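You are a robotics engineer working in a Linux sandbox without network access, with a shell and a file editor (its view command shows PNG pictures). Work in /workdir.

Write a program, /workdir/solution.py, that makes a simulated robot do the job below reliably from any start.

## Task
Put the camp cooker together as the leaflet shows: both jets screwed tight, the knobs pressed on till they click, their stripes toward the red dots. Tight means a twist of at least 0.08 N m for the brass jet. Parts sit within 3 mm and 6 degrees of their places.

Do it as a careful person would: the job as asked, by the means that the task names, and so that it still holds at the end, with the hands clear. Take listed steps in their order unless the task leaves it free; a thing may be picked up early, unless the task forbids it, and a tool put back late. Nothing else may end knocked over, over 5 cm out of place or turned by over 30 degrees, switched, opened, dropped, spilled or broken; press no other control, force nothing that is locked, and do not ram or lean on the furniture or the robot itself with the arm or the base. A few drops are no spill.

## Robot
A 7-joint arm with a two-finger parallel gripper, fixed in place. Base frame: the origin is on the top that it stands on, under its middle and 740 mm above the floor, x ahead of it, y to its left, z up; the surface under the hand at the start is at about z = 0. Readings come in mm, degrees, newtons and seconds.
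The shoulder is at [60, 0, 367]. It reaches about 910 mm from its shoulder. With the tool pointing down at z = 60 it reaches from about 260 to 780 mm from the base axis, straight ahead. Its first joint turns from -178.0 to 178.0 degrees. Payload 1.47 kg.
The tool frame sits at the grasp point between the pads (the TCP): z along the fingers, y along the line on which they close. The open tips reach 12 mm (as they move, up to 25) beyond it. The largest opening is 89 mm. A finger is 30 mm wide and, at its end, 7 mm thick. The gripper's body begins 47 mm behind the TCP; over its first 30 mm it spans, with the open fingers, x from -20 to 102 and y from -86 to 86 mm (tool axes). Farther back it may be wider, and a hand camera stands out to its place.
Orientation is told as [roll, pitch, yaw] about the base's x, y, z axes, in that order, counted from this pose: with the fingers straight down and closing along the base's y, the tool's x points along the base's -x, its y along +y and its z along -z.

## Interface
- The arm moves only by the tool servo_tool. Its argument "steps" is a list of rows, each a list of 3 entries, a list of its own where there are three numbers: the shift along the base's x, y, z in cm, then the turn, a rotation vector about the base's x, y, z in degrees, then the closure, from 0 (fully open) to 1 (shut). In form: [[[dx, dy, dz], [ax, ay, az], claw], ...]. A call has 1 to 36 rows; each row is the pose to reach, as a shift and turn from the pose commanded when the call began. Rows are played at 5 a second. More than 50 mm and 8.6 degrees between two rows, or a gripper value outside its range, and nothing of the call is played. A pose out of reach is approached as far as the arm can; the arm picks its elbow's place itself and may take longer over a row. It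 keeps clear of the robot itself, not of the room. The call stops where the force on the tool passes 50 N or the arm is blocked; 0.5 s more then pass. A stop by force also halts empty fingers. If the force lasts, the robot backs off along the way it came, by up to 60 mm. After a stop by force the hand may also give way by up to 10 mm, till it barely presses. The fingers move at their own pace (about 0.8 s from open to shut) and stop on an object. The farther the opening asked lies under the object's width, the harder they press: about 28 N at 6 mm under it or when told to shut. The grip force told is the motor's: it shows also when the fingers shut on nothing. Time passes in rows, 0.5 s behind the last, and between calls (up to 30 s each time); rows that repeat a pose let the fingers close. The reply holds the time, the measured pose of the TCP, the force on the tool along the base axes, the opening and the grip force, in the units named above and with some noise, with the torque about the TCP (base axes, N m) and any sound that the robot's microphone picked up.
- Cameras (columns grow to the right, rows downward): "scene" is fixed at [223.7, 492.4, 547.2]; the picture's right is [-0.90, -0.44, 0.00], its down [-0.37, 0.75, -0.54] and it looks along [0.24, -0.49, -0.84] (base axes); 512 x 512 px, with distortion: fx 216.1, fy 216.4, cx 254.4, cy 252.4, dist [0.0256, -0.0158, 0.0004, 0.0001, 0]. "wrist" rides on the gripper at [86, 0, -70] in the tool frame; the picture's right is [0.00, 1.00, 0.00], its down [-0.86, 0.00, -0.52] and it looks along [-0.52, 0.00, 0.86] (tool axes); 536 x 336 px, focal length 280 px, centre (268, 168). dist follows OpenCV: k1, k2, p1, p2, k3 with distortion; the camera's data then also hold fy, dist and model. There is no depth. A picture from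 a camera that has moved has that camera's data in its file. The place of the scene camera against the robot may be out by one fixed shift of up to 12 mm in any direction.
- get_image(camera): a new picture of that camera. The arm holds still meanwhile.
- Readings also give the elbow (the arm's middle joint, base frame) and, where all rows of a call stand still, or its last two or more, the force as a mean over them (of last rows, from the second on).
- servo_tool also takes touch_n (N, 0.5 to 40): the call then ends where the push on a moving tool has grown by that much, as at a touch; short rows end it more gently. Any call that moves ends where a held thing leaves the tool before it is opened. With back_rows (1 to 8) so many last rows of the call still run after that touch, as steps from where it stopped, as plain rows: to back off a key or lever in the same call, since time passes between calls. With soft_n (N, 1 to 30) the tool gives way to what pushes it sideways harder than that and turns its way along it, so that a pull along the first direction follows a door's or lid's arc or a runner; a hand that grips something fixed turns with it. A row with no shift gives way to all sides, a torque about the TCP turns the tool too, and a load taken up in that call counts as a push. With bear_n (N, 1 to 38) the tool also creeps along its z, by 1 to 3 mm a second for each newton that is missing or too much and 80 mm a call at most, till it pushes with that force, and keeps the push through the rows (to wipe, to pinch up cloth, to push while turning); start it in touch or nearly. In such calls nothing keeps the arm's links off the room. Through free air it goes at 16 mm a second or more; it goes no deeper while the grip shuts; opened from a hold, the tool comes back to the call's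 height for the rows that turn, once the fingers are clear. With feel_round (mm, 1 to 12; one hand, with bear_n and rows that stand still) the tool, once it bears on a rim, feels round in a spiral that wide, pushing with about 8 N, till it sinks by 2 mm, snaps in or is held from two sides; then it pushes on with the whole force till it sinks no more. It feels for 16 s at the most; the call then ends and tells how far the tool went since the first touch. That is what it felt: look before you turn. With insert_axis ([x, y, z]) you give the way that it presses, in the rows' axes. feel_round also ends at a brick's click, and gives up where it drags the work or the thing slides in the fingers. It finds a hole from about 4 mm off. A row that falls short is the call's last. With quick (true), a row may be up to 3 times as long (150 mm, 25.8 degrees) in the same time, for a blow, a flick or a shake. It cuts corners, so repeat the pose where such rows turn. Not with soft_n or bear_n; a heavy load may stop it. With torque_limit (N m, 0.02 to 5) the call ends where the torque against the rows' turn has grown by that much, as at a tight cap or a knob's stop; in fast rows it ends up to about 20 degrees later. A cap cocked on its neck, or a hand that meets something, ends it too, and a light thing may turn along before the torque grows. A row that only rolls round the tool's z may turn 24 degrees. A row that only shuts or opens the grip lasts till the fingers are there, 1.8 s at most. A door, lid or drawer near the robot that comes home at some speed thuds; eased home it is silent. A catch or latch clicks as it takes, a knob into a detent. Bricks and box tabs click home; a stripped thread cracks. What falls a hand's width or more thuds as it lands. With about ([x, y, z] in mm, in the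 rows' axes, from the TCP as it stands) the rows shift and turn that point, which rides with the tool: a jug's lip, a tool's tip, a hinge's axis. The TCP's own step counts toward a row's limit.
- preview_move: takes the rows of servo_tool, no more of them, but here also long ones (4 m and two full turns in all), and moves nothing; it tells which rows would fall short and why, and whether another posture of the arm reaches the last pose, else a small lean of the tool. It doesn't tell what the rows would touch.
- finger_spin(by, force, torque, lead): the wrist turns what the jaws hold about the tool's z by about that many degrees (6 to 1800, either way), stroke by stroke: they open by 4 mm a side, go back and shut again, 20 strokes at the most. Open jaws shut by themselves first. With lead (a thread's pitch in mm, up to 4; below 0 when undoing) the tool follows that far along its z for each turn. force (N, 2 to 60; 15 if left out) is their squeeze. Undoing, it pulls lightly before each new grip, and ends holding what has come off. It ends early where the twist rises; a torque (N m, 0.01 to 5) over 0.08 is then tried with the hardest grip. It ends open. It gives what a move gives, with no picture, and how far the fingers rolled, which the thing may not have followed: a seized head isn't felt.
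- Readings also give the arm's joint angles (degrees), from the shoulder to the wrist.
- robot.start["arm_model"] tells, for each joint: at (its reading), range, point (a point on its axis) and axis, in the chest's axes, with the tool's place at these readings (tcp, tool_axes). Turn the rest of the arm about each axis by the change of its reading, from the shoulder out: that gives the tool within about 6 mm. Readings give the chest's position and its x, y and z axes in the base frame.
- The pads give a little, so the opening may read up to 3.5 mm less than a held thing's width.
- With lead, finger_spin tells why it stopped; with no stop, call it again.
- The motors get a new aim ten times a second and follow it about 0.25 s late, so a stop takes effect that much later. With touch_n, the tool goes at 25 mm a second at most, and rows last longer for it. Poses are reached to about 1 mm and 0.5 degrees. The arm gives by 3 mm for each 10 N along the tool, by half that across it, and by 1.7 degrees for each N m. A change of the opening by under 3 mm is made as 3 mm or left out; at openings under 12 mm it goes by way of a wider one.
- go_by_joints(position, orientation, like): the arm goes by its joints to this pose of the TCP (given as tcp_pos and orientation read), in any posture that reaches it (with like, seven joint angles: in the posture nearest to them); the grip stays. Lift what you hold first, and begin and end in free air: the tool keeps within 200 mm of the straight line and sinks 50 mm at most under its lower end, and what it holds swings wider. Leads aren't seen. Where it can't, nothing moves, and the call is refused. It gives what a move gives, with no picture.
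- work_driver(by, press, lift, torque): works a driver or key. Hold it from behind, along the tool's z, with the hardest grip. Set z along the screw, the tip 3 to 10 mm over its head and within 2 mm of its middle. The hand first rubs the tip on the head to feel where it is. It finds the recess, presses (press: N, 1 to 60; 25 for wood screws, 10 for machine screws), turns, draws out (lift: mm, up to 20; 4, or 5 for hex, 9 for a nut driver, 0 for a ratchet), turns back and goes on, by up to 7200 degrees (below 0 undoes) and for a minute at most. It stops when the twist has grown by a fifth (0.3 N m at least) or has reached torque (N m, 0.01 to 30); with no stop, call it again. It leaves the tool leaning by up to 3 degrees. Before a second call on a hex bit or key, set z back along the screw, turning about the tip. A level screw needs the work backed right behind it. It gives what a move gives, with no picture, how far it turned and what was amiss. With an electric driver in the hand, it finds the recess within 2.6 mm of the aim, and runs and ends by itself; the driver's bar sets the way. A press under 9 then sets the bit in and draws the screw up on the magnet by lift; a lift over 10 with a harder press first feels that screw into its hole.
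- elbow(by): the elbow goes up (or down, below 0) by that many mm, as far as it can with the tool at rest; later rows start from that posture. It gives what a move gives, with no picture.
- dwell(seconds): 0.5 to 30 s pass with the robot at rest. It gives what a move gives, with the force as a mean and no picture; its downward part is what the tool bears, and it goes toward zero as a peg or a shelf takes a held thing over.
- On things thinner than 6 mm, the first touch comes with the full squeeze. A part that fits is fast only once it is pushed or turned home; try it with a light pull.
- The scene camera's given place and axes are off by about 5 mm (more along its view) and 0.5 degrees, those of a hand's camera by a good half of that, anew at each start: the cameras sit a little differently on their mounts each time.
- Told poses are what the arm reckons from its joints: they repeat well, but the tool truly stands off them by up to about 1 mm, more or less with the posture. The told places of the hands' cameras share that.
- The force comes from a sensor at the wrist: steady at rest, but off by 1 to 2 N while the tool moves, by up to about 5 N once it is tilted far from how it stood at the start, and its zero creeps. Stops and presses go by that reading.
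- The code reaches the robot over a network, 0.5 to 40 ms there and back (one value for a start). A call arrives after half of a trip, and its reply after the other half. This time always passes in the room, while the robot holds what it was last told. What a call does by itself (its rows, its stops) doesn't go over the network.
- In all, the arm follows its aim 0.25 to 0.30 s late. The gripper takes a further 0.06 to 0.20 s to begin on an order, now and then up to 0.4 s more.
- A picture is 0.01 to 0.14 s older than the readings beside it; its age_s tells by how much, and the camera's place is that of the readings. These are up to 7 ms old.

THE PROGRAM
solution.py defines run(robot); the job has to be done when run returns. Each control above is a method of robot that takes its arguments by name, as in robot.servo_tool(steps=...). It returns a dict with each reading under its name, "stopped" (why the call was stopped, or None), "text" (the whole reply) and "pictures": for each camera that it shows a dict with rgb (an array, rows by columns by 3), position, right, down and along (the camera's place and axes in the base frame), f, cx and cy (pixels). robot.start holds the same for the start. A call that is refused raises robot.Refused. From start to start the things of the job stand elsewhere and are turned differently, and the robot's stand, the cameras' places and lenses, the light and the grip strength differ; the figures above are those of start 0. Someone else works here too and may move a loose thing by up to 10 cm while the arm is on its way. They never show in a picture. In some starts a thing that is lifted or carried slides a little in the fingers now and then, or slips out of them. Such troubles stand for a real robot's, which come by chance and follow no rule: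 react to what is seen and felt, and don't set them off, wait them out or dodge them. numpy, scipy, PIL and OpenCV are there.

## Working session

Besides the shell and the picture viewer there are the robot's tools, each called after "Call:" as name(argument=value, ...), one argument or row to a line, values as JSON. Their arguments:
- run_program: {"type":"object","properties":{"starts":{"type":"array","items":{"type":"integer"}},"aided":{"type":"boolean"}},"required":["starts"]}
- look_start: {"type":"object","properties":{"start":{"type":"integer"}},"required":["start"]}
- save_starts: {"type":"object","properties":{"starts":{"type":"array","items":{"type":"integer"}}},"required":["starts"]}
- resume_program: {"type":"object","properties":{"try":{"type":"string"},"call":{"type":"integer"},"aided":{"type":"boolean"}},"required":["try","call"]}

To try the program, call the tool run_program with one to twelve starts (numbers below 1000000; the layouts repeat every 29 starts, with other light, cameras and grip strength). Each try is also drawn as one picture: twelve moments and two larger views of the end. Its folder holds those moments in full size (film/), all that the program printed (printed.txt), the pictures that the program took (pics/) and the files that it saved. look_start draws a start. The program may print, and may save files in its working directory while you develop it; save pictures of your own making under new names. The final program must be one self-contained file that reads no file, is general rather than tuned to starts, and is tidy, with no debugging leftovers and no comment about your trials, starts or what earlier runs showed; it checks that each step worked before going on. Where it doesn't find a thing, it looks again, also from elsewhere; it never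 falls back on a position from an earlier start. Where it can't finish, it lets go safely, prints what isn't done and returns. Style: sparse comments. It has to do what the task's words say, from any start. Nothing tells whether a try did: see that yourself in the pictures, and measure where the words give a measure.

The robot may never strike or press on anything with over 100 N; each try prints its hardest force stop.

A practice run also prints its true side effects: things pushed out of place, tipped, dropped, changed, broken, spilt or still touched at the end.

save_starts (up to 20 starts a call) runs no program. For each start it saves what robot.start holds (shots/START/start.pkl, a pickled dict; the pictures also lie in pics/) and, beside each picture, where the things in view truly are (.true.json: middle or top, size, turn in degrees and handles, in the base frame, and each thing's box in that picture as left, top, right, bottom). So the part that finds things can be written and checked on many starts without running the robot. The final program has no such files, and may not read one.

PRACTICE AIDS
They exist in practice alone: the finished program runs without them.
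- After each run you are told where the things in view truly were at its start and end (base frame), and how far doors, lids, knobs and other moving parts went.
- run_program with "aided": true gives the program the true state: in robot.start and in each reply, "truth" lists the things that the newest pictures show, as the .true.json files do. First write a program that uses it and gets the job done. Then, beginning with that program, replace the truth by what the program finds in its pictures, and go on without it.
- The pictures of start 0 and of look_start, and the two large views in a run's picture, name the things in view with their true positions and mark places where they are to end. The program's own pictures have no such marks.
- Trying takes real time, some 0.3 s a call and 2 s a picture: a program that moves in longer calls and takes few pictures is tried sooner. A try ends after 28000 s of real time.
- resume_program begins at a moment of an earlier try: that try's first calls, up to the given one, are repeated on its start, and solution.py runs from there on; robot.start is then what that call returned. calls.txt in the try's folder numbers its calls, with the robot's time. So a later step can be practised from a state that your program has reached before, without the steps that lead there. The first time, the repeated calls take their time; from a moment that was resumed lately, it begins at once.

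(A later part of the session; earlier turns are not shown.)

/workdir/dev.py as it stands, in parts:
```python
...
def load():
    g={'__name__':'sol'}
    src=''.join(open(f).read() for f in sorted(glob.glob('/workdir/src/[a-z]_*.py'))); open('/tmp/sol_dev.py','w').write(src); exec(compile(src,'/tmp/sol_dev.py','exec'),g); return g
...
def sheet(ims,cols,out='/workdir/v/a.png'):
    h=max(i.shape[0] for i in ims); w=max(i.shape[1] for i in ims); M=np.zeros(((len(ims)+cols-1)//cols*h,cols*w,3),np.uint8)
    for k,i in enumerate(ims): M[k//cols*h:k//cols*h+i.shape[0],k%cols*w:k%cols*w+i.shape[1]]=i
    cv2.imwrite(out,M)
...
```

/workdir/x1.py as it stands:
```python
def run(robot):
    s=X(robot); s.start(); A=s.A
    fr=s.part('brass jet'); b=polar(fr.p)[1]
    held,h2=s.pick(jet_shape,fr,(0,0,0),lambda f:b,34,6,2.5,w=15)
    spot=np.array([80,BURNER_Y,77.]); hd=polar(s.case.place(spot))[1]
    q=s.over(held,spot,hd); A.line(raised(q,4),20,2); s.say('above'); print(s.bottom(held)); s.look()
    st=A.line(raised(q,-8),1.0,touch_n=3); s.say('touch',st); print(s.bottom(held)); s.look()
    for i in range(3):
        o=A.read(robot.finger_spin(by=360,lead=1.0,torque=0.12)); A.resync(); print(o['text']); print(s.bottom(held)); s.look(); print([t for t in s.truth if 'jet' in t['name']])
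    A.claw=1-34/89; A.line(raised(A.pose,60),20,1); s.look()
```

```bash
cd /workdir && cat src/h_job.py
```

```text
# ---------------------------------------------------------------- the job

STEPS = ([(kind, upright(x, y, z, yaw)) for kinds, y, z, yaw in (
    ((JET, JET), BURNER_Y, 69, 0), ((DISH, DISH), BURNER_Y, DECK, 0), (RINGS, BURNER_Y, 57.3, 0), (CAPS, BURNER_Y, 84.7, 0),
    ((SUPPORT, SUPPORT), BURNER_Y, DECK, 0), ((KNOB, KNOB), SPINDLE_Y, 57.5, 90)) for kind, x in zip(kinds, SIDES)]
    + [(SHIELD, upright(x, y, DECK, yaw)) for x, y, yaw in SLOTS])
OFFSETS = np.array([(x, y, 0) for x in np.arange(-4, 4.1, 0.4) for y in np.arange(-5.2, 5.3, 0.4)])
Load = namedtuple('Load', 'kind hold held width source lean take')


class Job:
    def __init__(self, robot):
        self.robot, self.arm = robot, Arm(robot)
        self.mount, self.case, self.leaflet = np.zeros(6), None, None
        self.loose, self.table, self.rack = [], [], []
        self.todo, self.done = list(STEPS), []
        self.load, self.opening = None, 89.0

    def look(self):
        view = View(self.robot.get_image(camera='wrist')['pictures']['wrist'], self.arm.tool, self.arm.width)
        view.correct(self.mount)
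        return view

    def blocks(self, without=None):
        rows = [np.array(STAND_BLOCKS, float)] + [blocks_at(RACK_BLOCKS, frame) for frame in self.rack]
        rows += [blocks_at(part.kind.blocks, part.frame) for part in self.loose if part is not without]
        if self.case:
            rows += [blocks_at(CASE_BLOCKS, self.case)] + [blocks_at(kind.blocks, self.case * seat) for kind, seat in self.done]
        if self.leaflet:
            rows.append(blocks_at(LEAFLET_BLOCKS, self.leaflet))
        return np.vstack(rows)

    def travel(self, goal):
        """A load goes slowly, low and over bare table, so that it comes to no harm if it slips."""
        arm, load = self.arm, self.load
        centre, points, gait = np.zeros(3), hand_points(max(arm.width, 89 * (1 - arm.claw))), EMPTY
        if load:
            centre, points = load.held.p, np.vstack([points, load.held.place(load.kind.points)])
            all_found = len(self.loose) + 1 >= len(self.todo)
            gait = LADEN._replace(berth=LADEN.berth + max(load.kind.half), floor=LADEN.floor if all_found else EMPTY.floor)
        arm.glide(route(arm.pose, eased(goal), centre, points, self.blocks(), gait), gait.step)

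    # ------------------------------------------------------------ looking round

    def look_round(self):
        """Pictures of the whole table from above: an outer arc and an inner one."""
        arm, views = self.arm, []
        side = 1 if polar(arm.tool.p)[1] < 0 else -1
        arm.follow(rise(arm.pose, 370))
        for radius, z, lean, bearings in ((470, 370, -28, np.linspace(-76, 76, 5)), (390, 330, -5, np.linspace(70, -70, 5))):
            for bearing in side * bearings:
                arm.hop(Pose(from_polar(radius, bearing, z), bearing, lean))
                views.append(self.look())
        return views

    def look_at(self, point):
        """Close pictures of a point from several sides."""
        bearing, views = polar(point)[1], []
        for heading, lean, height in ((100, -10, 170), (0, -20, 190), (0, 10, 130), (-100, -10, 170)):
            R = axes(bearing + heading, lean)
            camera, sight = R @ [86, 0, -70], R @ [-0.39, 0, 0.93]
            pose = Pose(point + sight * (height + camera[2]) / sight[2] - camera, bearing + heading, lean)
            self.travel(raised(pose, max(clear_height(pose, hand_points(89), self.blocks(), EMPTY) - pose.p[2], 0)))
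            views.append(self.look())
        return views

    def look_at_case(self, case):
        """The pictures also tell how the camera sits on its mount."""
        views = self.look_at(case.p + DECK * UP)
        found = [(view, frame) for view in views for frame, merit in [find_case([view])] if merit > 0.25]
        if len(found) < 3:
            raise Trouble('the cooker does not show clearly')
        views, frames = zip(*found)
        self.case, self.mount = calibrate(case_shape, frames, views)
        return list(views)

    def survey(self):
        """Finds the cooker, the leaflet and the parts that are still to be fitted."""
        self.arm.jaws(89)
        views = self.look_round()
        case, merit = find_case(views)
        if merit < 0.15:
            raise Trouble('the cooker was not found')
        self.case = case
        self.leaflet = self.find_leaflet(TopView(views, (250, -500), (850, 500)))
        if not self.done:
            views += self.look_at_case(case)
            for view in views:
                view.correct(self.mount)
        top = TopView(views, (-150, -750), (850, 750))
        self.loose = find_parts(top, [kind for kind, _ in self.todo], self.open_table(top))
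        self.table += [part.frame.p for part in self.loose]
        self.rack = [part.frame for part in self.loose if part.kind is SHIELD]

    def find_leaflet(self, top):
        x = top.points[..., 0]
        peaks = top.peaks(LEAFLET, 1, (x > 400) & (x < 680) & self.open_table(top, leaflet=False))
        return peaks[0][1] if peaks else self.leaflet

    def open_table(self, top, leaflet=True):
        points = np.insert(top.points, 2, 0, axis=-1)
        taken = np.all(np.abs(self.case.local(points)[..., :2]) < [186, 110], axis=-1)
        taken |= (points[..., 0] < 130) & (np.abs(points[..., 1] - 42) < 167)
        if leaflet and self.leaflet:
            x, y, _ = np.moveaxis(self.leaflet.local(points), -1, 0)
            taken |= (np.abs(x) < 212) & (y > 0)
        return ~taken

    def find_again(self, part, view):
        """Where the part is now; it may have been moved a little way."""
        kind = part.kind
        frame, share = fit(kind.shape, part.frame, [view], (5, 5, 0, 0, 0, 6 * bool(kind.symmetry)), (10, 7, 5, 3, 2, 1.5))
        if share > 0.6 and (kind is not KNOB or stripe_light(frame, [view]) > 0.4):
            return frame
        top = TopView([view], part.frame.p[:2] - 190, part.frame.p[:2] + 190)
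        others = [other.frame.p for other in self.loose if other is not part]
        found = [new.frame for new in find_parts(top, [kind] * 4, self.open_table(top))
                 if all(np.linalg.norm((new.frame.p - p)[:2]) > 15 for p in others)]
        if not found:
            raise Lost(f'the {kind.name} is not where it was')
        return min(found, key=lambda frame: np.linalg.norm(frame.p - part.frame.p))

    # ------------------------------------------------------------ taking a part

    def choose(self, kind, seat):
        parts = [part for part in self.loose if part.kind is kind]
        if not parts:
            raise Lost(f'no {kind.name} was found')
        plans = [plan_seating(part, seat, self.blocks(part)) for part in parts]
        if min(plan.cost for plan in plans) > 2 * DETOUR and kind is not SHIELD:
            plans += [plan_detour(part, seat, self.blocks(part), self.table) for part in parts]
        plan = min(plans, key=lambda plan: plan.cost)
        if plan.hold is None:
            raise Trouble(f'no clear way to move the {kind.name}')
        return plan

    def approach(self, kind, seat):
        """Stands over a part of the kind, and returns a plan that fits where the part is seen now."""
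        for _ in range(4):
            plan = self.choose(kind, seat)
            self.opening = plan.hold.width + kind.slack
            self.arm.claw = 1 - self.opening / 89
            pose = grasp_pose(plan.hold, plan.part.frame, plan.take, plan.lean)
            self.travel(side_look(plan.part.frame) if kind is SHIELD else raised(pose, 65))
            part = Part(kind, self.find_again(plan.part, self.look()))
            self.loose = [part if other is plan.part else other for other in self.loose]
            change = plan.part.frame.inverse() * part.frame
            if np.linalg.norm(change.p) < 8 and abs(change.yaw) < 10:
                return plan._replace(part=part)
        raise Trouble(f'the {kind.name} is seen in a different place each time')

    def take(self, plan):
        arm, kind, hold = self.arm, plan.part.kind, plan.hold
        pose = grasp_pose(hold, plan.part.frame, plan.take, plan.lean)
        if kind is SHIELD:
            self.travel(raised(pose, 70))
        arm.line(raised(pose, kind.height - hold.tips + 8))
        if arm.touch(pose, 3):
            raise Lost(f'something is in the way of the {kind.name}')
        arm.jaws(0)
        arm.play([pose])
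        if abs(arm.width - hold.width) > 2.5:
            raise Trouble(f'the {kind.name} was not gripped')
        view = self.look()
        frame, _ = fit(kind.shape, plan.part.frame, [view], (1, 1, 0, 0, 0, 2 * bool(kind.symmetry)), (6, 4, 3, 2, 1.5))
        if kind is SHIELD and agreement(bead_ends, frame, [view]) < 0.4:
            raise Trouble('the wind shield was gripped off its middle')
        before, after, meant = arm.tool.local(plan.part.frame.p), arm.tool.local(frame.p), tool_at(pose).inverse() * plan.part.frame
        place = after if abs(after[0] - before[0]) > 1.5 else (before + after) / 2
        held = Frame(np.array([place[0], meant.p[1], place[2]]), meant.R)
        self.loose = [part for part in self.loose if part is not plan.part]
        self.load = Load(kind, hold, held, arm.width, plan.part.frame, plan.lean, plan.take)
        away = max(0, 8 - gap(np.array(STAND_BLOCKS, float), plan.part.frame.place(kind.points)))
        arm.line(raised(pose._replace(p=pose.p + away * unit(polar(pose.p)[1])), 26 if kind is SHIELD else 5), 8)

    # ------------------------------------------------------------ fitting a part

    def pose_at(self, seat, heading, lean):
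        """The tool's pose, near the given heading and lean, that stands the held part at the seat."""
        kind, held = self.load.kind, self.load.held
        R = axes(heading, lean) @ held.R
        lean -= np.degrees(np.arcsin(R[:, 2] @ unit(heading)))
        if kind.symmetry:
            heading -= wrap(Frame(seat.p, R).yaw - seat.yaw, kind.symmetry)
        return Pose(seat.p - axes(heading, lean) @ held.p, heading, lean)

    def holding(self):
        return self.load is not None and self.arm.width > self.load.width - 2.5

    def check_load(self, view):
        load = self.load
        if not self.holding():
            raise Trouble(f'the {load.kind.name} slipped out of the fingers')
        pads = upright(*view.tool.place([0, 0, 15]), self.arm.pose.heading)
        frame, share = fit(load.kind.shape, view.tool * load.held, [view], (0, 1, 4, 0, 0, 0), (8, 6, 4, 3, 2, 1.5), pads)
        slide = (frame.p - view.tool.place(load.held.p))[2]
        if slide < -1:
            self.load = load._replace(held=load.held._replace(p=load.held.p + slide * view.tool.R[2]))

    def check_case(self, view):
        case, share = fit(case_shape, upright(*self.case.p[:2], 0, self.case.yaw), [view], (3, 3, 0.5, 0.05, 0.05, 0.5))
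        if share < 0.4:
            case, merit = find_case([view])
            if merit < 0.15:
                raise Lost('the cooker is not where it was')
        self.case = case

    def lower(self, pose):
        """Lowers the held part into its seat; where it catches, tries the likeliest offset not yet tried."""
        arm, kind = self.arm, self.load.kind
        R = turn('z', pose.heading)
        likely = np.exp(-0.5 * ((OFFSETS / [1.5, 2.5 if kind is SHIELD else 1.2, 1]) ** 2).sum(1))
        height = kind.entry + 7
        for _ in range(16):
            aim = pose._replace(p=pose.p + R @ OFFSETS[likely.argmax()])
            arm.line(raised(aim, height))
            if not arm.touch(raised(aim, -6), 1.0, 3.0):
                raise Trouble(f'the {kind.name} meets nothing at its seat')
            reached = (arm.tool.p - pose.p) @ R
            if reached[2] < (5.5 if kind is JET else min(kind.entry / 2, 5)):
                return
            likely *= 1 - 0.9 * np.exp(-0.5 * (((OFFSETS - reached) / [0.8, 1.5 if kind is SHIELD else 0.8, np.inf]) ** 2).sum(1))
            height = max(reached[2], kind.entry) + 3
            arm.follow([raised(arm.pose, height - reached[2])])
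        raise Trouble(f'the {kind.name} does not go into its seat')

    def screw(self, seat):
        """Grips the jet by its top, so that the fingertips stay off the burner as it goes down."""
        arm = self.arm
        for tips in (9, 7.5, 6.5, 6.5, 6.5):
            arm.jaws(25)
            arm.line(Pose(np.array([*arm.pose.p[:2], seat.p[2] + tips + finger_reach(16)]), arm.pose.heading, 0.0))
            reply = arm.read(self.robot.finger_spin(by=720, lead=1.0, torque=0.12))
            arm.aim, arm.claw = arm.tool, 1 - arm.width / 89
            if 'twist' in (reply['stopped'] or ''):
                return
        raise Trouble('the jet does not get tight')

    def press(self):
        arm, pose = self.arm, self.arm.pose
        for depth in range(1, 20):
            if 'snap' in arm.heard or arm.force[2] > 41 or arm.play([raised(pose, -depth)]):
                break
        arm.line(pose, 4)
        if 'snap' not in arm.heard:
            raise Trouble('the knob does not click')

    def let_go(self):
        """Opens a little and draws back upward."""
        arm, load = self.arm, self.load
        arm.jaws(load.hold.width + load.kind.slack)
        self.load = None
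        arm.line(raised(arm.pose, load.kind.height - load.hold.tips + 6), 10)

    def set_down(self, plan):
        kind = plan.part.kind
        pose = self.pose_at(plan.seat, plan.seat.yaw + plan.leave + plan.hold.heading, plan.lean)
        self.travel(raised(pose, 20))
        self.arm.touch(raised(pose, -4))
        frame = self.arm.tool * self.load.held
        self.let_go()
        self.loose.append(Part(kind, upright(*frame.p[:2], 0, frame.yaw)))

    def seat(self, plan, seat):
        arm, kind = self.arm, plan.part.kind
        heading = plan.seat.yaw + plan.leave + plan.hold.heading
        self.travel(raised(self.pose_at(self.case * seat, heading, plan.lean), kind.entry + 20))
        view = self.look()
        self.check_load(view)
        self.check_case(view)
        arm.heard = ''
        self.lower(self.pose_at(self.case * seat, heading, plan.lean))
        if kind is JET:
            self.screw(seat)
        if kind is KNOB:
            self.press()
        self.let_go()
        if kind is SHIELD:
            self.travel(side_look(self.case * seat))
        else:
            arm.follow(rise(arm.pose, arm.pose.p[2] + 35))
        self.check_seated(kind, seat, self.look())

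    def check_seated(self, kind, seat, view):
        place = self.case * seat
        frame, share = fit(kind.shape, place, [view], (3, 3, 0, 0, 0, 4 * bool(kind.symmetry)), (8, 5, 3, 2, 1.5))
        off = place.inverse() * frame
        if kind not in (JET, KNOB) and (share < 0.45 or np.linalg.norm(off.p) > 2.7 + 2 * (kind is SHIELD) or abs(off.yaw) > 5):
            self.loose.append(Part(kind, frame))
            raise Trouble(f'the {kind.name} does not sit in its place')

    def fit_part(self, kind, seat):
        for _ in range(3):
            place = self.case * seat
            plan = self.approach(kind, place)
            self.take(plan)
            if plan.seat is place:
                return self.seat(plan, seat)
            self.set_down(plan)
        raise Trouble(f'the {kind.name} cannot be held as its seat needs')

    def free_hand(self):
        """After a trouble: sets down what is held, opens and rises. Tells whether a part was lost."""
        arm, load = self.arm, self.load
        if self.holding():
            arm.play(rise(arm.pose, arm.pose.p[2] + 10))
            self.set_down(Plan(0, Part(load.kind, load.source), load.source, load.hold, load.lean, load.take, load.take))
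            return False
        self.load = None
        arm.jaws(max(arm.width, self.opening))
        arm.play(rise(arm.pose, 140))
        return load is not None

    def retire(self):
        pose = self.arm.pose
        self.arm.follow(rise(pose, 300))


def run(robot):
    job, lost, failures = Job(robot), True, 0
    while job.todo and failures < 5:
        try:
            if failures:
                lost |= job.free_hand()
            if lost:
                job.survey()
                lost = False
            job.fit_part(*job.todo[0])
            job.done.append(job.todo.pop(0))
            failures = 0
        except (Trouble, robot.Refused) as trouble:
            lost |= isinstance(trouble, Lost)
            failures += 1
    job.free_hand()
    job.retire()
```

```bash
cd /workdir && cat dbg.py dev.py ed.py build.sh resume.sh; cat t_cal.py t_route.py; ls; ls runs
```

```text
# ======== development log (not part of the final file)
np.set_printoptions(precision=1, suppress=True, linewidth=200)
import pickle as _pk, traceback as _tb, time as _time
_J = {}
_L = []
def _log(*a): _L.append(' '.join(map(str, ('[%d %.0fs]' % (_J.get('n', 0), _J.get('t', 0)), *a))))
def _wrap(cls, name, after=None, before=None):
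    f = getattr(cls, name) if isinstance(cls, type) else cls[name]
    def g(*a, **k):
        if before: before(*a, **k)
        r = f(*a, **k)
        if after: after(r, *a, **k)
        return r
    setattr(cls, name, g) if isinstance(cls, type) else cls.__setitem__(name, g)
class _R:
    Refused = None
    def __init__(s, r): s.r = r; s.start = r.start; s.Refused = r.Refused
    def __getattr__(s, name):
        def call(**k):
            _J['n'] = _J.get('n', 0) + 1
            o = getattr(s.r, name)(**k); _J['t'] = o.get('t', _J.get('t', 0))
            if 'truth' in o: _J['truth'] = o['truth']
            if 'joint angles' in o: _J['last'] = o
            st = o.get('stopped')
            so = [l for l in o['text'].split('\n') if l.startswith('stops so far')]
            if so and so != _J.get('so'): _J['so'] = so; _log('STOP FORCE', so[0][13:], name, (st or '')[:70], o['tcp_pos'], o['joint angles'], o['wrist_force'])
            if name == 'finger_spin': _log('spin', o['tcp_pos'], st and st[:60], o.get('fingers rolled'), o.get('strokes'), o['wrist_torque'], o['width'])
            elif (st and 'changed by as much' not in st) or 'out of reach' in o['text']: _log('STOP', name, st, o['tcp_pos'], o['wrist_force'], o['joint angles'], o['text'][-150:].replace('\n', '|') if not st else '')
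            if 'heard' in o: _log('heard', o['heard'], o['wrist_force'])
            return o
        return call
def _fit_log(r, shape, frame, views, spread, *a, **k):
    if _J.get('fit'):
        d = frame.inverse() * r[0]; ax = views[0].tool.R
        _log('   ', _J['fit'], (r[0].p - frame.p) @ ax, Rotation.from_matrix(r[0].R @ frame.R.T).as_rotvec(degrees=True) @ ax, '%.2f' % r[1])
_wrap(globals(), 'fit', _fit_log)
def _tag(name):
    f = getattr(Job, name)
    def g(*a, **k):
        old = _J.get('fit'); _J['fit'] = name
        try: return f(*a, **k)
        finally: _J['fit'] = old
    setattr(Job, name, g)
for _n in ('find_again', 'take', 'check_load', 'check_case', 'check_seated'): _tag(_n)
def _mute(name):
    f = globals()[name]
    def g(*a, **k):
        old = _J.get('fit'); _J['fit'] = None
        try: return f(*a, **k)
        finally: _J['fit'] = old
    globals()[name] = g
_mute('find_parts'); _mute('find_case')
def _plan_log(p, job, kind, seat):
    a, b = grasp_pose(p.hold, p.part.frame, p.take, p.lean), grasp_pose(p.hold, p.seat, p.leave, p.lean)
    _log(kind.name.upper(), p.part.frame.p[:2], 'cost %.0f lean %d' % (p.cost, p.lean), 'detour' * (p.seat is not seat), *['r%d b%d t%d' % (*polar(q.p), twist(q)) for q in (a, b)])
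_wrap(Job, 'choose', _plan_log)
def _touch_log(r, arm, goal, *a, **k):
    if r: _log('    touch', arm.tool.p - goal.p, arm.force, 'w', arm.width)
_wrap(Arm, 'touch', _touch_log)
_wrap(Job, 'take', lambda r, job, plan: _log('    width', job.arm.width))
_wrap(Job, 'survey', lambda r, job: _log('SURVEY', len(job.loose), 'of', len(job.todo), job.case.p, '%.1f' % job.case.yaw, job.mount, job.leaflet and job.leaflet.p))
_wrap(Job, '__init__', lambda r, job, robot: _J.update(job=job))
def _trouble(s, *a): Exception.__init__(s, *a); _log('TROUBLE', *a)
Trouble.__init__ = _trouble
_KINDS = {k.name: k for k in (JET, DISH, *RINGS, *CAPS, SUPPORT, KNOB, SHIELD)}
_SNAP = {}
def _f(f): return f and (f.p.tolist(), f.R.tolist())
def _F(f): return f and Frame(np.array(f[0]), np.array(f[1]))
def _snap(job, *a):
    _SNAP[_J.get('n', 0)] = dict(mount=job.mount.tolist(), case=_f(job.case), leaflet=_f(job.leaflet), loose=[(p.kind.name, _f(p.frame)) for p in job.loose],
        table=[p.tolist() for p in job.table], rack=[_f(f) for f in job.rack], done=len(job.done), claw=job.arm.claw)
_wrap(Job, 'fit_part', before=_snap)
def _restore(d):
    survey = Job.survey
    def first(job):
        Job.survey = survey
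        job.mount, job.case, job.leaflet = np.array(d['mount']), _F(d['case']), _F(d['leaflet'])
        job.loose = [Part(_KINDS[n], _F(f)) for n, f in d['loose']]; job.table = [np.array(p) for p in d['table']]; job.rack = [_F(f) for f in d['rack']]
        job.done, job.todo, job.arm.claw = list(STEPS[:d['done']]), list(STEPS[d['done']:]), d['claw']
    Job.survey = first
_run = run
def run(robot):
    t0 = _time.process_time()
    try: _run(_R(robot))
    except Exception: print(_tb.format_exc()[-600:])
    __import__('json').dump(_SNAP, open('snap.json', 'w'))
    open('log.txt', 'w').write('\n'.join(_L))
    print('\n'.join(l[:130] for l in _L if any(w in l for w in ('TROUBLE', 'STOP', 'SURVEY', 'detour'))))
    print('END', _J['t'], 'todo', [k.name for k, _ in _J['job'].todo])
    _log('END cpu %.0f' % (_time.process_time() - t0))
import json,glob,os,cv2,numpy as np,sys
np.set_printoptions(precision=2,suppress=True,linewidth=170)
def picture(f):
    j=json.load(open(f[:-4]+'.json')); j={k:(np.array(v) if isinstance(v,list) else v) for k,v in j.items()}
    j['rgb']=cv2.imread(f)[:,:,::-1].copy(); return j
def dataset(run):
    fs=sorted(glob.glob(f'runs/{run}/pics/*wrist.png'))[1:]; log=json.load(open(f'runs/{run}/log.json'))
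    T={}
    for l in log:
        for t in l['truth']: T[(t['name'],tuple(t['centre']))]=t
    return [picture(f) for f in fs],log,list(T.values())
def load():
    g={'__name__':'sol'}
    src=''.join(open(f).read() for f in sorted(glob.glob('/workdir/src/[a-z]_*.py'))); open('/tmp/sol_dev.py','w').write(src); exec(compile(src,'/tmp/sol_dev.py','exec'),g); return g
def view_of(S,p,opening=89):
    from scipy.spatial.transform import Rotation as Rot
    cam=S['Frame'](p['position'],Rot.from_matrix(np.c_[p['right'],p['down'],p['along']]).as_matrix())
    a=np.array([-.5167,0,.8562]); inl=S['Frame'](np.array([86.4,-.75,-70.3]),np.c_[[0,1,0],np.cross(a,[0,1,0]),a])
    return S['View'](p,cam*inl.inverse(),opening)
def overlay(S,v,items,k=4,box=None,size=None,gamma=.7):
    im=(255*(np.clip(v.rgb[:,:,::-1],0,255)/255)**gamma).astype(np.uint8); im[v.free==0]=im[v.free==0]*.7+[60,0,0]
    U=[v.project(S['moved'](sh(fr.local(v.camera.p)),fr)[:,:3]) for sh,fr in items]
    if box is None:
        A=np.vstack(U); lo=np.clip(A.min(0)-8,0,[500,300]); hi=np.clip(A.max(0)+8,lo+20,[536,336]); box=(int(lo[0]),int(lo[1]),int(hi[0]),int(hi[1]))
    x0,y0,x1,y1=box
    if size: k=size/max(x1-x0,y1-y0)
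    im=cv2.resize(im[y0:y1,x0:x1],None,fx=k,fy=k,interpolation=cv2.INTER_CUBIC)
    for u in np.vstack(U) if U else []:
        if np.abs(u).max()<2000: cv2.circle(im,(int(((u[0]-x0+.5)*k-.5)*8),int(((u[1]-y0+.5)*k-.5)*8)),9,(0,0,255),-1,cv2.LINE_AA,3)
    return im
def sheet(ims,cols,out='/workdir/v/a.png'):
    h=max(i.shape[0] for i in ims); w=max(i.shape[1] for i in ims); M=np.zeros(((len(ims)+cols-1)//cols*h,cols*w,3),np.uint8)
    for k,i in enumerate(ims): M[k//cols*h:k//cols*h+i.shape[0],k%cols*w:k%cols*w+i.shape[1]]=i
    cv2.imwrite(out,M)
def shot_truth(s):
    T={}
    for f in glob.glob(f'/workdir/shots/{s}/pics/*.true.json'):
        j=json.load(open(f)); j=[v for v in j.values() if isinstance(v,list) and v and isinstance(v[0],dict)][0]
        for t in j: T[t['name'],tuple(t['centre'])]=t
    return list(T.values())
def sub(f,a,b):
    f='/workdir/'+f if f.startswith('src') or f.endswith('.py') else __import__('glob').glob(f'/workdir/src/{f}_*.py')[0]
    s=open(f).read(); assert s.count(a)>=1,(f,a); open(f,'w').write(s.replace(a,b))
def cut(f,a,b,new):
    f='/workdir/'+f if f.startswith('src') or f.endswith('.py') else __import__('glob').glob(f'/workdir/src/{f}_*.py')[0]
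    s=open(f).read(); i=s.index(a); j=s.index(b,i) if b else len(s); open(f,'w').write(s[:i]+new+s[j:])
#!/bin/bash
# usage: build.sh [extra.py]  -> solution.py
cd /workdir; cat src/[a-z]_*.py $1 > solution.py; python3 -c "import solution"
#!/bin/bash
# resume.sh RUN DONE [extra.py]: builds solution.py that goes on from the step DONE of RUN; prints the call number
python3 - "$1" "$2" <<'P'
import json,sys
S=json.load(open(f'/workdir/runs/{sys.argv[1]}/snap.json')); n=min(int(k) for k,v in S.items() if v['done']==int(sys.argv[2]))
open('/tmp/r.py','w').write(open('/workdir/dbg.py').read()+'\n_restore(%r)\n_J["n"]=%d\n'%(S[str(n)],n)); print('call',n)
P
[ -n "$3" ] && cat "$3" >> /tmp/r.py
/workdir/build.sh /tmp/r.py
import dev,sys,glob,numpy as np
S=dev.load(); globals().update({k:v for k,v in S.items() if not k.startswith('__')})
fs=sorted(glob.glob(f'runs/{sys.argv[1]}/pics/*wrist.png'))[11:15]
views=[dev.view_of(S,dev.picture(f)) for f in fs]
found=[find_case([v]) for v in views]
for (f,m),v in zip(found,views): print(f.p,'%.1f %.2f'%(f.yaw,m),v.tool.p)
case,mount=calibrate(case_shape,[f for f,m in found],views); print(case.p,case.yaw,mount,[round(agreement(case_shape,case,[v]),2) for v in views])
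dev.sheet([dev.overlay(S,v,[(case_shape,case),(open_fingers,v.tool)],k=1.3,box=(0,0,536,336)) for v in views],2)
if len(sys.argv)>2:
    dev.sheet([dev.overlay(S,v,[(open_fingers,v.tool)],k=3,box=b) for v in views[:3:2] for b in ((50,205,200,336),(350,205,500,336))],2)
for v in views:
    pts,miss,g,n=match(v,open_fingers,v.tool,2,masked=False); print(len(miss),n,np.round(miss,1).tolist()[:80:3])
import sys,time,cv2; sys.argv=sys.argv[:1]+['']+sys.argv[1:]
from t_plan import *
ims=[]
for s in map(int,sys.argv[2:]):
    job=job_of(s); im=np.full((430,680,3),255,np.uint8); px=lambda p:(int(340-p[1]/2),int(390-p[0]/2))
    C=np.array([(780-2*i,680-2*j,0) for i in range(0,430) for j in range(0,680)],float); be,ab=distances(job.blocks(),C); H=(-ab*(be<0)).max(1).reshape(430,680); im[:]=np.clip(255-(H>0)*40-H*1.2,0,255)[...,None]
    for n,(kind,seat) in enumerate(STEPS):
        p=job.choose(kind,job.case*seat); job.loose=[q for q in job.loose if q is not p.part]
        a,b=grasp_pose(p.hold,p.part.frame,p.take,p.lean),grasp_pose(p.hold,p.seat,p.leave,p.lean)
        held=tool_at(a).inverse()*p.part.frame; pts=np.vstack([hand_points(p.hold.width),held.place(kind.points)])
        t=time.time(); w=route(raised(a,26 if kind is SHIELD else 5),eased(raised(b,kind.entry+20)),held.p,pts,job.blocks(),LADEN._replace(berth=12+max(kind.half))); t=time.time()-t
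        col=[int(c) for c in cv2.applyColorMap(np.uint8([[n*16]]),cv2.COLORMAP_JET)[0,0]]
        for q in w: cv2.circle(im,px((tool_at(q)*held).p),2,col,-1)
        job.done.append((kind,seat))
    print(s,t); ims.append(im)
dev.sheet(ims,2)
base.py
build.sh
cal.pkl
dbg.py
dev.py
drill0.py
drill1.py
ed.py
exp1.py
geo1.py
geo2.py
geo3.py
ik.py
kin.py
pics
resume.sh
runs
shots
solution.py
src
src_v1
start0
t_cal.py
t_cal2.py
t_case.py
t_find.py
t_fing.py
t_fuse.py
t_plan.py
t_plate.py
t_route.py
t_tab.py
tools_mont.py
truth.pkl
v
vis0.py
x1.py
x2.py
x3.py
x4.py
x5.py
x6.py
x7.py
x8.py
x9.py
xbase.py
xj.py
xk.py
002_start1
003_start1
004_start1
005_start17
006_start17
007_start17
008_start0
008_start7
009_start0
009_start1
009_start2
009_start3
009_start4
009_start5
009_start6
009_start7
009_start8
009_start9
010_start1
011_start1
012_start1
013_start1
014_start1
015_start1
016_start1
017_start1
018_start1
019_start1
020_start0
020_start1
020_start3
020_start4
020_start6
020_start7
021_start7
022_start4
023_start1
023_start7
024_start7
025_start2
025_start5
026_start5
027_start5
028_start5
029_start5
030_start5
031_start5
032_start5
033_start5
034_start10
034_start5
034_start8
034_start9
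035_start5
035_start8
```

```bash
cd /workdir && python3 t_cal.py 035_start5 && cp v/a.png v/cal5.png && python3 t_cal.py 035_start8 && cp v/a.png v/cal8.png; ls runs/035_start5 runs/035_start5/pics | head -60
```

```text
[281.97  33.63   3.07] -85.4 0.71 [285.61  20.43 227.73]
[280.75  31.87   3.37] -85.5 0.75 [359.84  47.04 248.04]
[282.06  36.28   3.17] -85.2 0.77 [302.18  38.4  187.72]
[281.68  35.07   3.27] -85.3 0.75 [281.09  49.86 228.02]
[281.5   34.57   0.21] -86.34221814726276 [ 2.07 -0.23  2.4   0.28 -0.55  0.81] [np.float64(0.98), np.float64(0.99), np.float64(0.67), np.float64(0.96)]
58 76 [0.3, 0.2, 0.3, -0.2, -0.1, -0.0, -0.1, -0.1, -0.4, -0.1, 0.1, 0.0, 2.1, -0.2, -0.4, -0.5, -0.5, -0.5, -0.0, 0.2]
55 76 [0.2, 0.2, -0.1, -0.2, -0.2, -0.4, 0.0, -0.1, -0.7, 0.1, 0.2, 0.0, -0.1, -0.2, -0.1, -0.6, -0.4, 0.1, -0.1]
47 76 [-0.5, -0.3, -0.4, -0.1, -0.1, -0.6, -0.2, -0.1, -0.5, -0.4, -0.6, -0.5, -0.5, -0.7, 0.2, -0.1]
51 76 [0.2, 0.1, -0.0, -0.3, -0.2, -0.2, -0.1, -0.1, -0.4, -0.1, 0.1, 0.1, 2.1, 2.2, -0.3, 0.0, -0.3]
[301.41  83.82   5.16] -90.3 0.65 [308.94  68.82 230.94]
[299.79  82.08   4.46] -90.5 0.73 [348.55  98.06 250.09]
[302.51  84.21   4.26] -90.3 0.78 [322.32  89.52 190.31]
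[300.66  83.75   4.66] -90.4 0.71 [299.48  97.05 229.86]
[301.1   83.71  -0.13] -90.57612822126707 [ 0.7  -0.89  4.72  0.2  -0.24  0.13] [np.float64(0.94), np.float64(0.91), np.float64(0.95), np.float64(0.96)]
69 76 [-0.0, 0.2, 0.1, -0.3, -0.1, -0.0, 0.0, -0.0, -1.3, -0.3, 0.1, -0.1, 0.3, 0.1, 0.3, 0.0, -0.0, -0.1, -0.1, 0.0, 0.1, 0.7, 0.6]
69 76 [0.1, 0.3, 0.0, 0.0, -0.2, -0.3, -0.0, -0.1, -0.5, -0.4, 0.2, 0.1, 0.2, 0.2, 0.3, -0.1, 0.1, -0.0, -0.0, -0.1, -0.7, 0.9, 0.7]
54 76 [-0.6, -0.4, -0.5, -0.1, -0.1, -0.3, -0.2, -0.0, 0.3, 0.2, 0.1, -0.4, -0.3, -0.5, 0.0, 0.2, 1.0, 0.6]
57 76 [-0.3, 0.5, -0.1, -0.2, -0.1, -0.3, -0.1, 0.5, 0.1, 0.4, 0.1, 0.2, 0.2, 0.0, -0.2, -0.1, -0.1, 0.3, 1.0]
runs/035_start5:
calls.txt
film
film.png
log.txt
pics
printed.txt
snap.json
solution.py

runs/035_start5/pics:
000_scene.json
000_scene.png
000_wrist.json
000_wrist.png
006_wrist.json
006_wrist.png
009_wrist.json
009_wrist.png
013_wrist.json
013_wrist.png
016_wrist.json
016_wrist.png
020_wrist.json
020_wrist.png
023_wrist.json
023_wrist.png
027_wrist.json
027_wrist.png
030_wrist.json
030_wrist.png
034_wrist.json
034_wrist.png
038_wrist.json
038_wrist.png
043_wrist.json
043_wrist.png
048_wrist.json
048_wrist.png
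053_wrist.json
053_wrist.png
058_wrist.json
058_wrist.png
068_wrist.json
068_wrist.png
074_wrist.json
074_wrist.png
087_wrist.json
087_wrist.png
089_wrist.json
089_wrist.png
```

View /workdir/v/cal5.png

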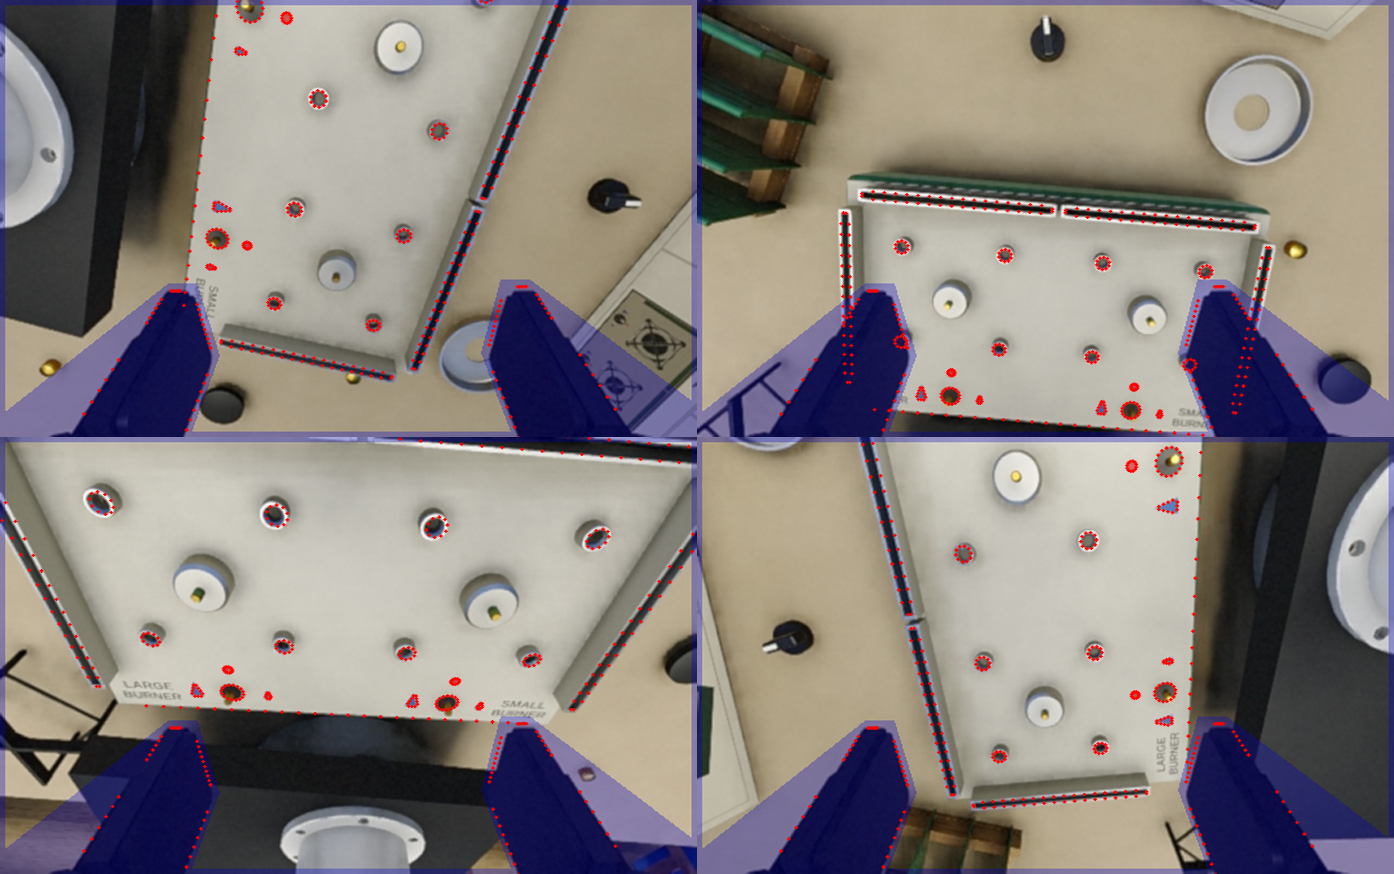

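```bash
cd /workdir && cat > /tmp/v1.py <<'E'
import dev,glob,cv2,numpy as np,pickle
ims=[]
for r in ('035_start5','035_start8'):
    for f in sorted(glob.glob(f'runs/{r}/pics/*wrist.png'))[-3:]:
        im=cv2.imread(f)[150:336,175:361]; ims.append(cv2.resize(im,None,fx=2.5,fy=2.5,interpolation=cv2.INTER_CUBIC))
dev.sheet(ims,3)
T=pickle.load(open('truth.pkl','rb'))
for s in (5,8): print([t for t in T[s] if 'case' in t['name'] or 'cooker' in t['name'] or 'spindle' in t['name']])
E
PYTHONPATH=. python3 /tmp/v1.py; cat runs/035_start8/log.txt | head -12; cat /tmp/x1.py
```

```text
[49 64s] SURVEY 16 of 16 [301.1  83.7  -0.2] -90.6 [ 1.1 -1.1  4.8  0.2 -0.3  0.1] [554. 118.   0.]
[49 64s] BRASS JET [ 180.4 -182. ] cost 5 lean 0  r218 b-56 t-3 r299 b33 t-3
[57 85s]     find_again [ 0.8  0.1 -0. ] [-0. -0.  0.] 0.94
[62 90s]     take [-0.3 -0.5  0. ] [-0. -0.  0.] 0.57
[63 91s]     width 15.6
[73 111s]     touch [-0.3 -0.2  8. ] [0.2 0.  0. ] w 15.6
[76 114s]     touch [0.2 0.3 7.8] [ 0.1  0.3 -0.1] w 15.6
[79 117s]     touch [ 0.5 -0.6  7.9] [ 0.  -0.1 -0.1] w 15.6
[82 121s]     touch [-0.4  0.3  7.9] [0.1 0.1 0.1] w 15.6
[85 124s]     touch [ 0.2 -0.3  7.8] [-0.1  0.1 -0.2] w 15.6
[88 128s]     touch [0.2 0.2 7.7] [ 0.2 -0.1  0. ] w 15.6
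[91 131s]     touch [-0.6  0.1  7.6] [0.2 0.1 0.1] w 15.6
def _run(robot):
    job = Job(robot); job.survey(); arm = job.arm
    kind, seat = job.todo[0]
    plan = job.approach(kind, job.case * seat); job.take(plan)
    for h, dz in ((0, 28), (0, 14)):
        job.travel(raised(job.pose_at(job.case * seat, plan.seat.yaw + plan.leave + h, 0), dz)); job.look()
    p0 = job.pose_at(job.case * seat, plan.seat.yaw + plan.leave, 0); R = turn('z', p0.heading)
    for dy in np.arange(-3.6, 3.7, 1.2):
        out = []
        for dx in np.arange(-3.6, 3.7, 1.2):
            aim = p0._replace(p=p0.p + R @ [dx, dy, 11])
            arm.line(aim); arm.touch(raised(aim, -11), 1.0, 3.0)
            d = (arm.tool.p - p0.p) @ R; out.append('%4.1f' % d[2])
            arm.follow([raised(arm.pose, 11 - d[2])])
        print('%4.1f' % dy, *out)Traceback (most recent call last):
  File "/tmp/v1.py", line 1, in <module>
    import dev,glob,cv2,numpy as np,pickle
  File "/workdir/dev.py", line 1, in <module>
    import json,glob,os,cv2,numpy as np,sys
ModuleNotFoundError: No module named 'cv2'
```

View /workdir/v/a.png

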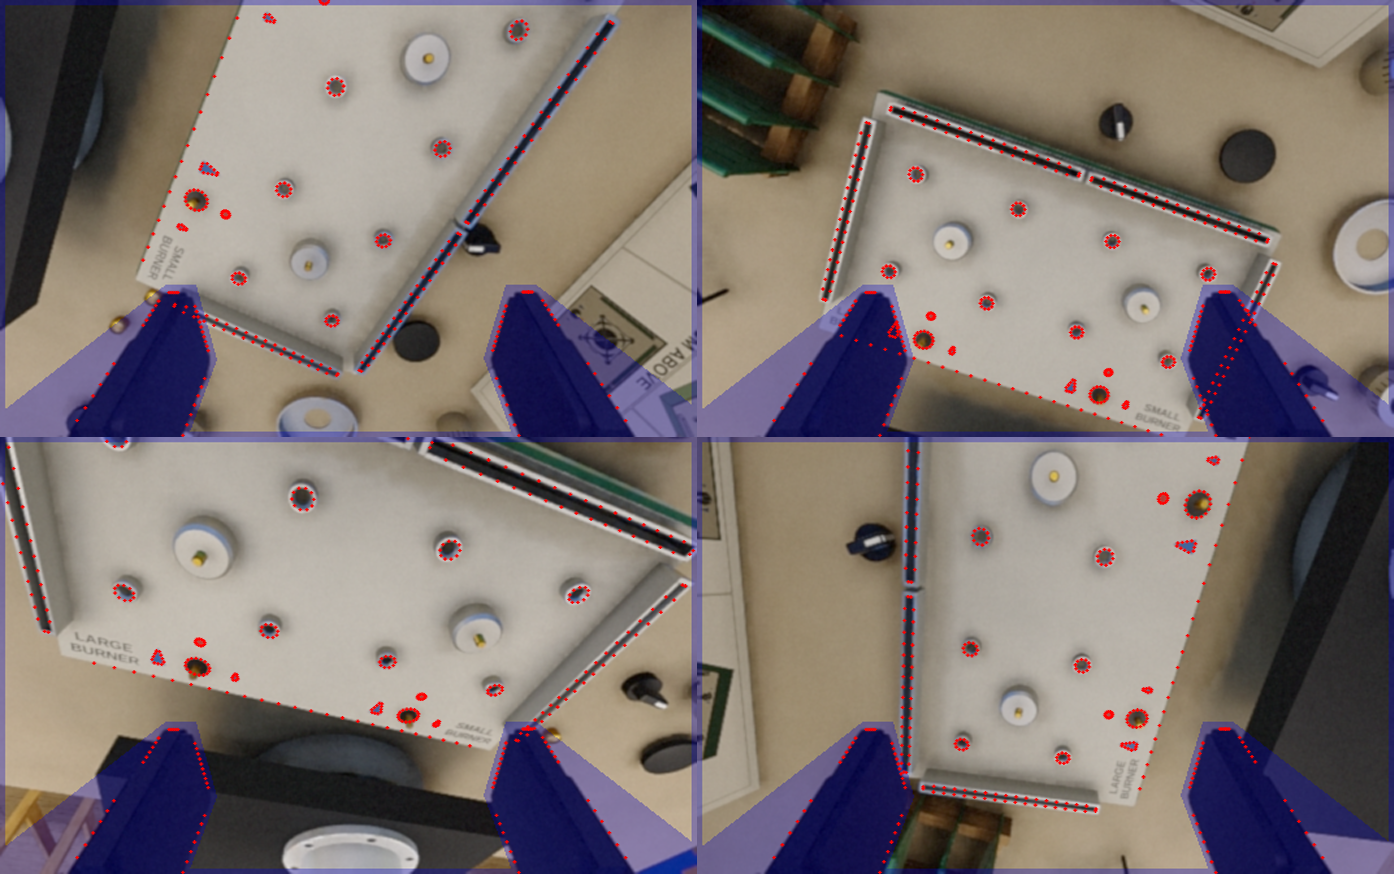

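```bash
cd /workdir && cat > py <<'E'
#!/bin/bash
# py: run stdin as a python script inside /workdir
cd /workdir; cat > /workdir/_tmp.py; python3 /workdir/_tmp.py "$@"
E
chmod +x py; ./py < /tmp/v1.py
```

```text
[{'name': 'cooker case', 'centre': [277.0, 30.0, 39.0], 'size': [356.0, 210.0, 77.0], 'yaw': -86.0, 'tilt': 0, 'foot_top_z': [0.0, 77.0]}, {'name': 'cooker leaflet', 'centre': [661.0, 37.0, 133.0], 'size': [420.0, 193.0, 265.0], 'yaw': -97.0, 'tilt': 0, 'foot_top_z': [0.0, 265.0]}]
[{'name': 'cooker case', 'centre': [299.0, 77.0, 39.0], 'size': [356.0, 210.0, 77.0], 'yaw': -91.0, 'tilt': 0, 'foot_top_z': [0.0, 77.0]}, {'name': 'cooker leaflet', 'centre': [653.0, 117.0, 133.0], 'size': [420.0, 193.0, 265.0], 'yaw': -94.0, 'tilt': 0, 'foot_top_z': [0.0, 265.0]}]
```

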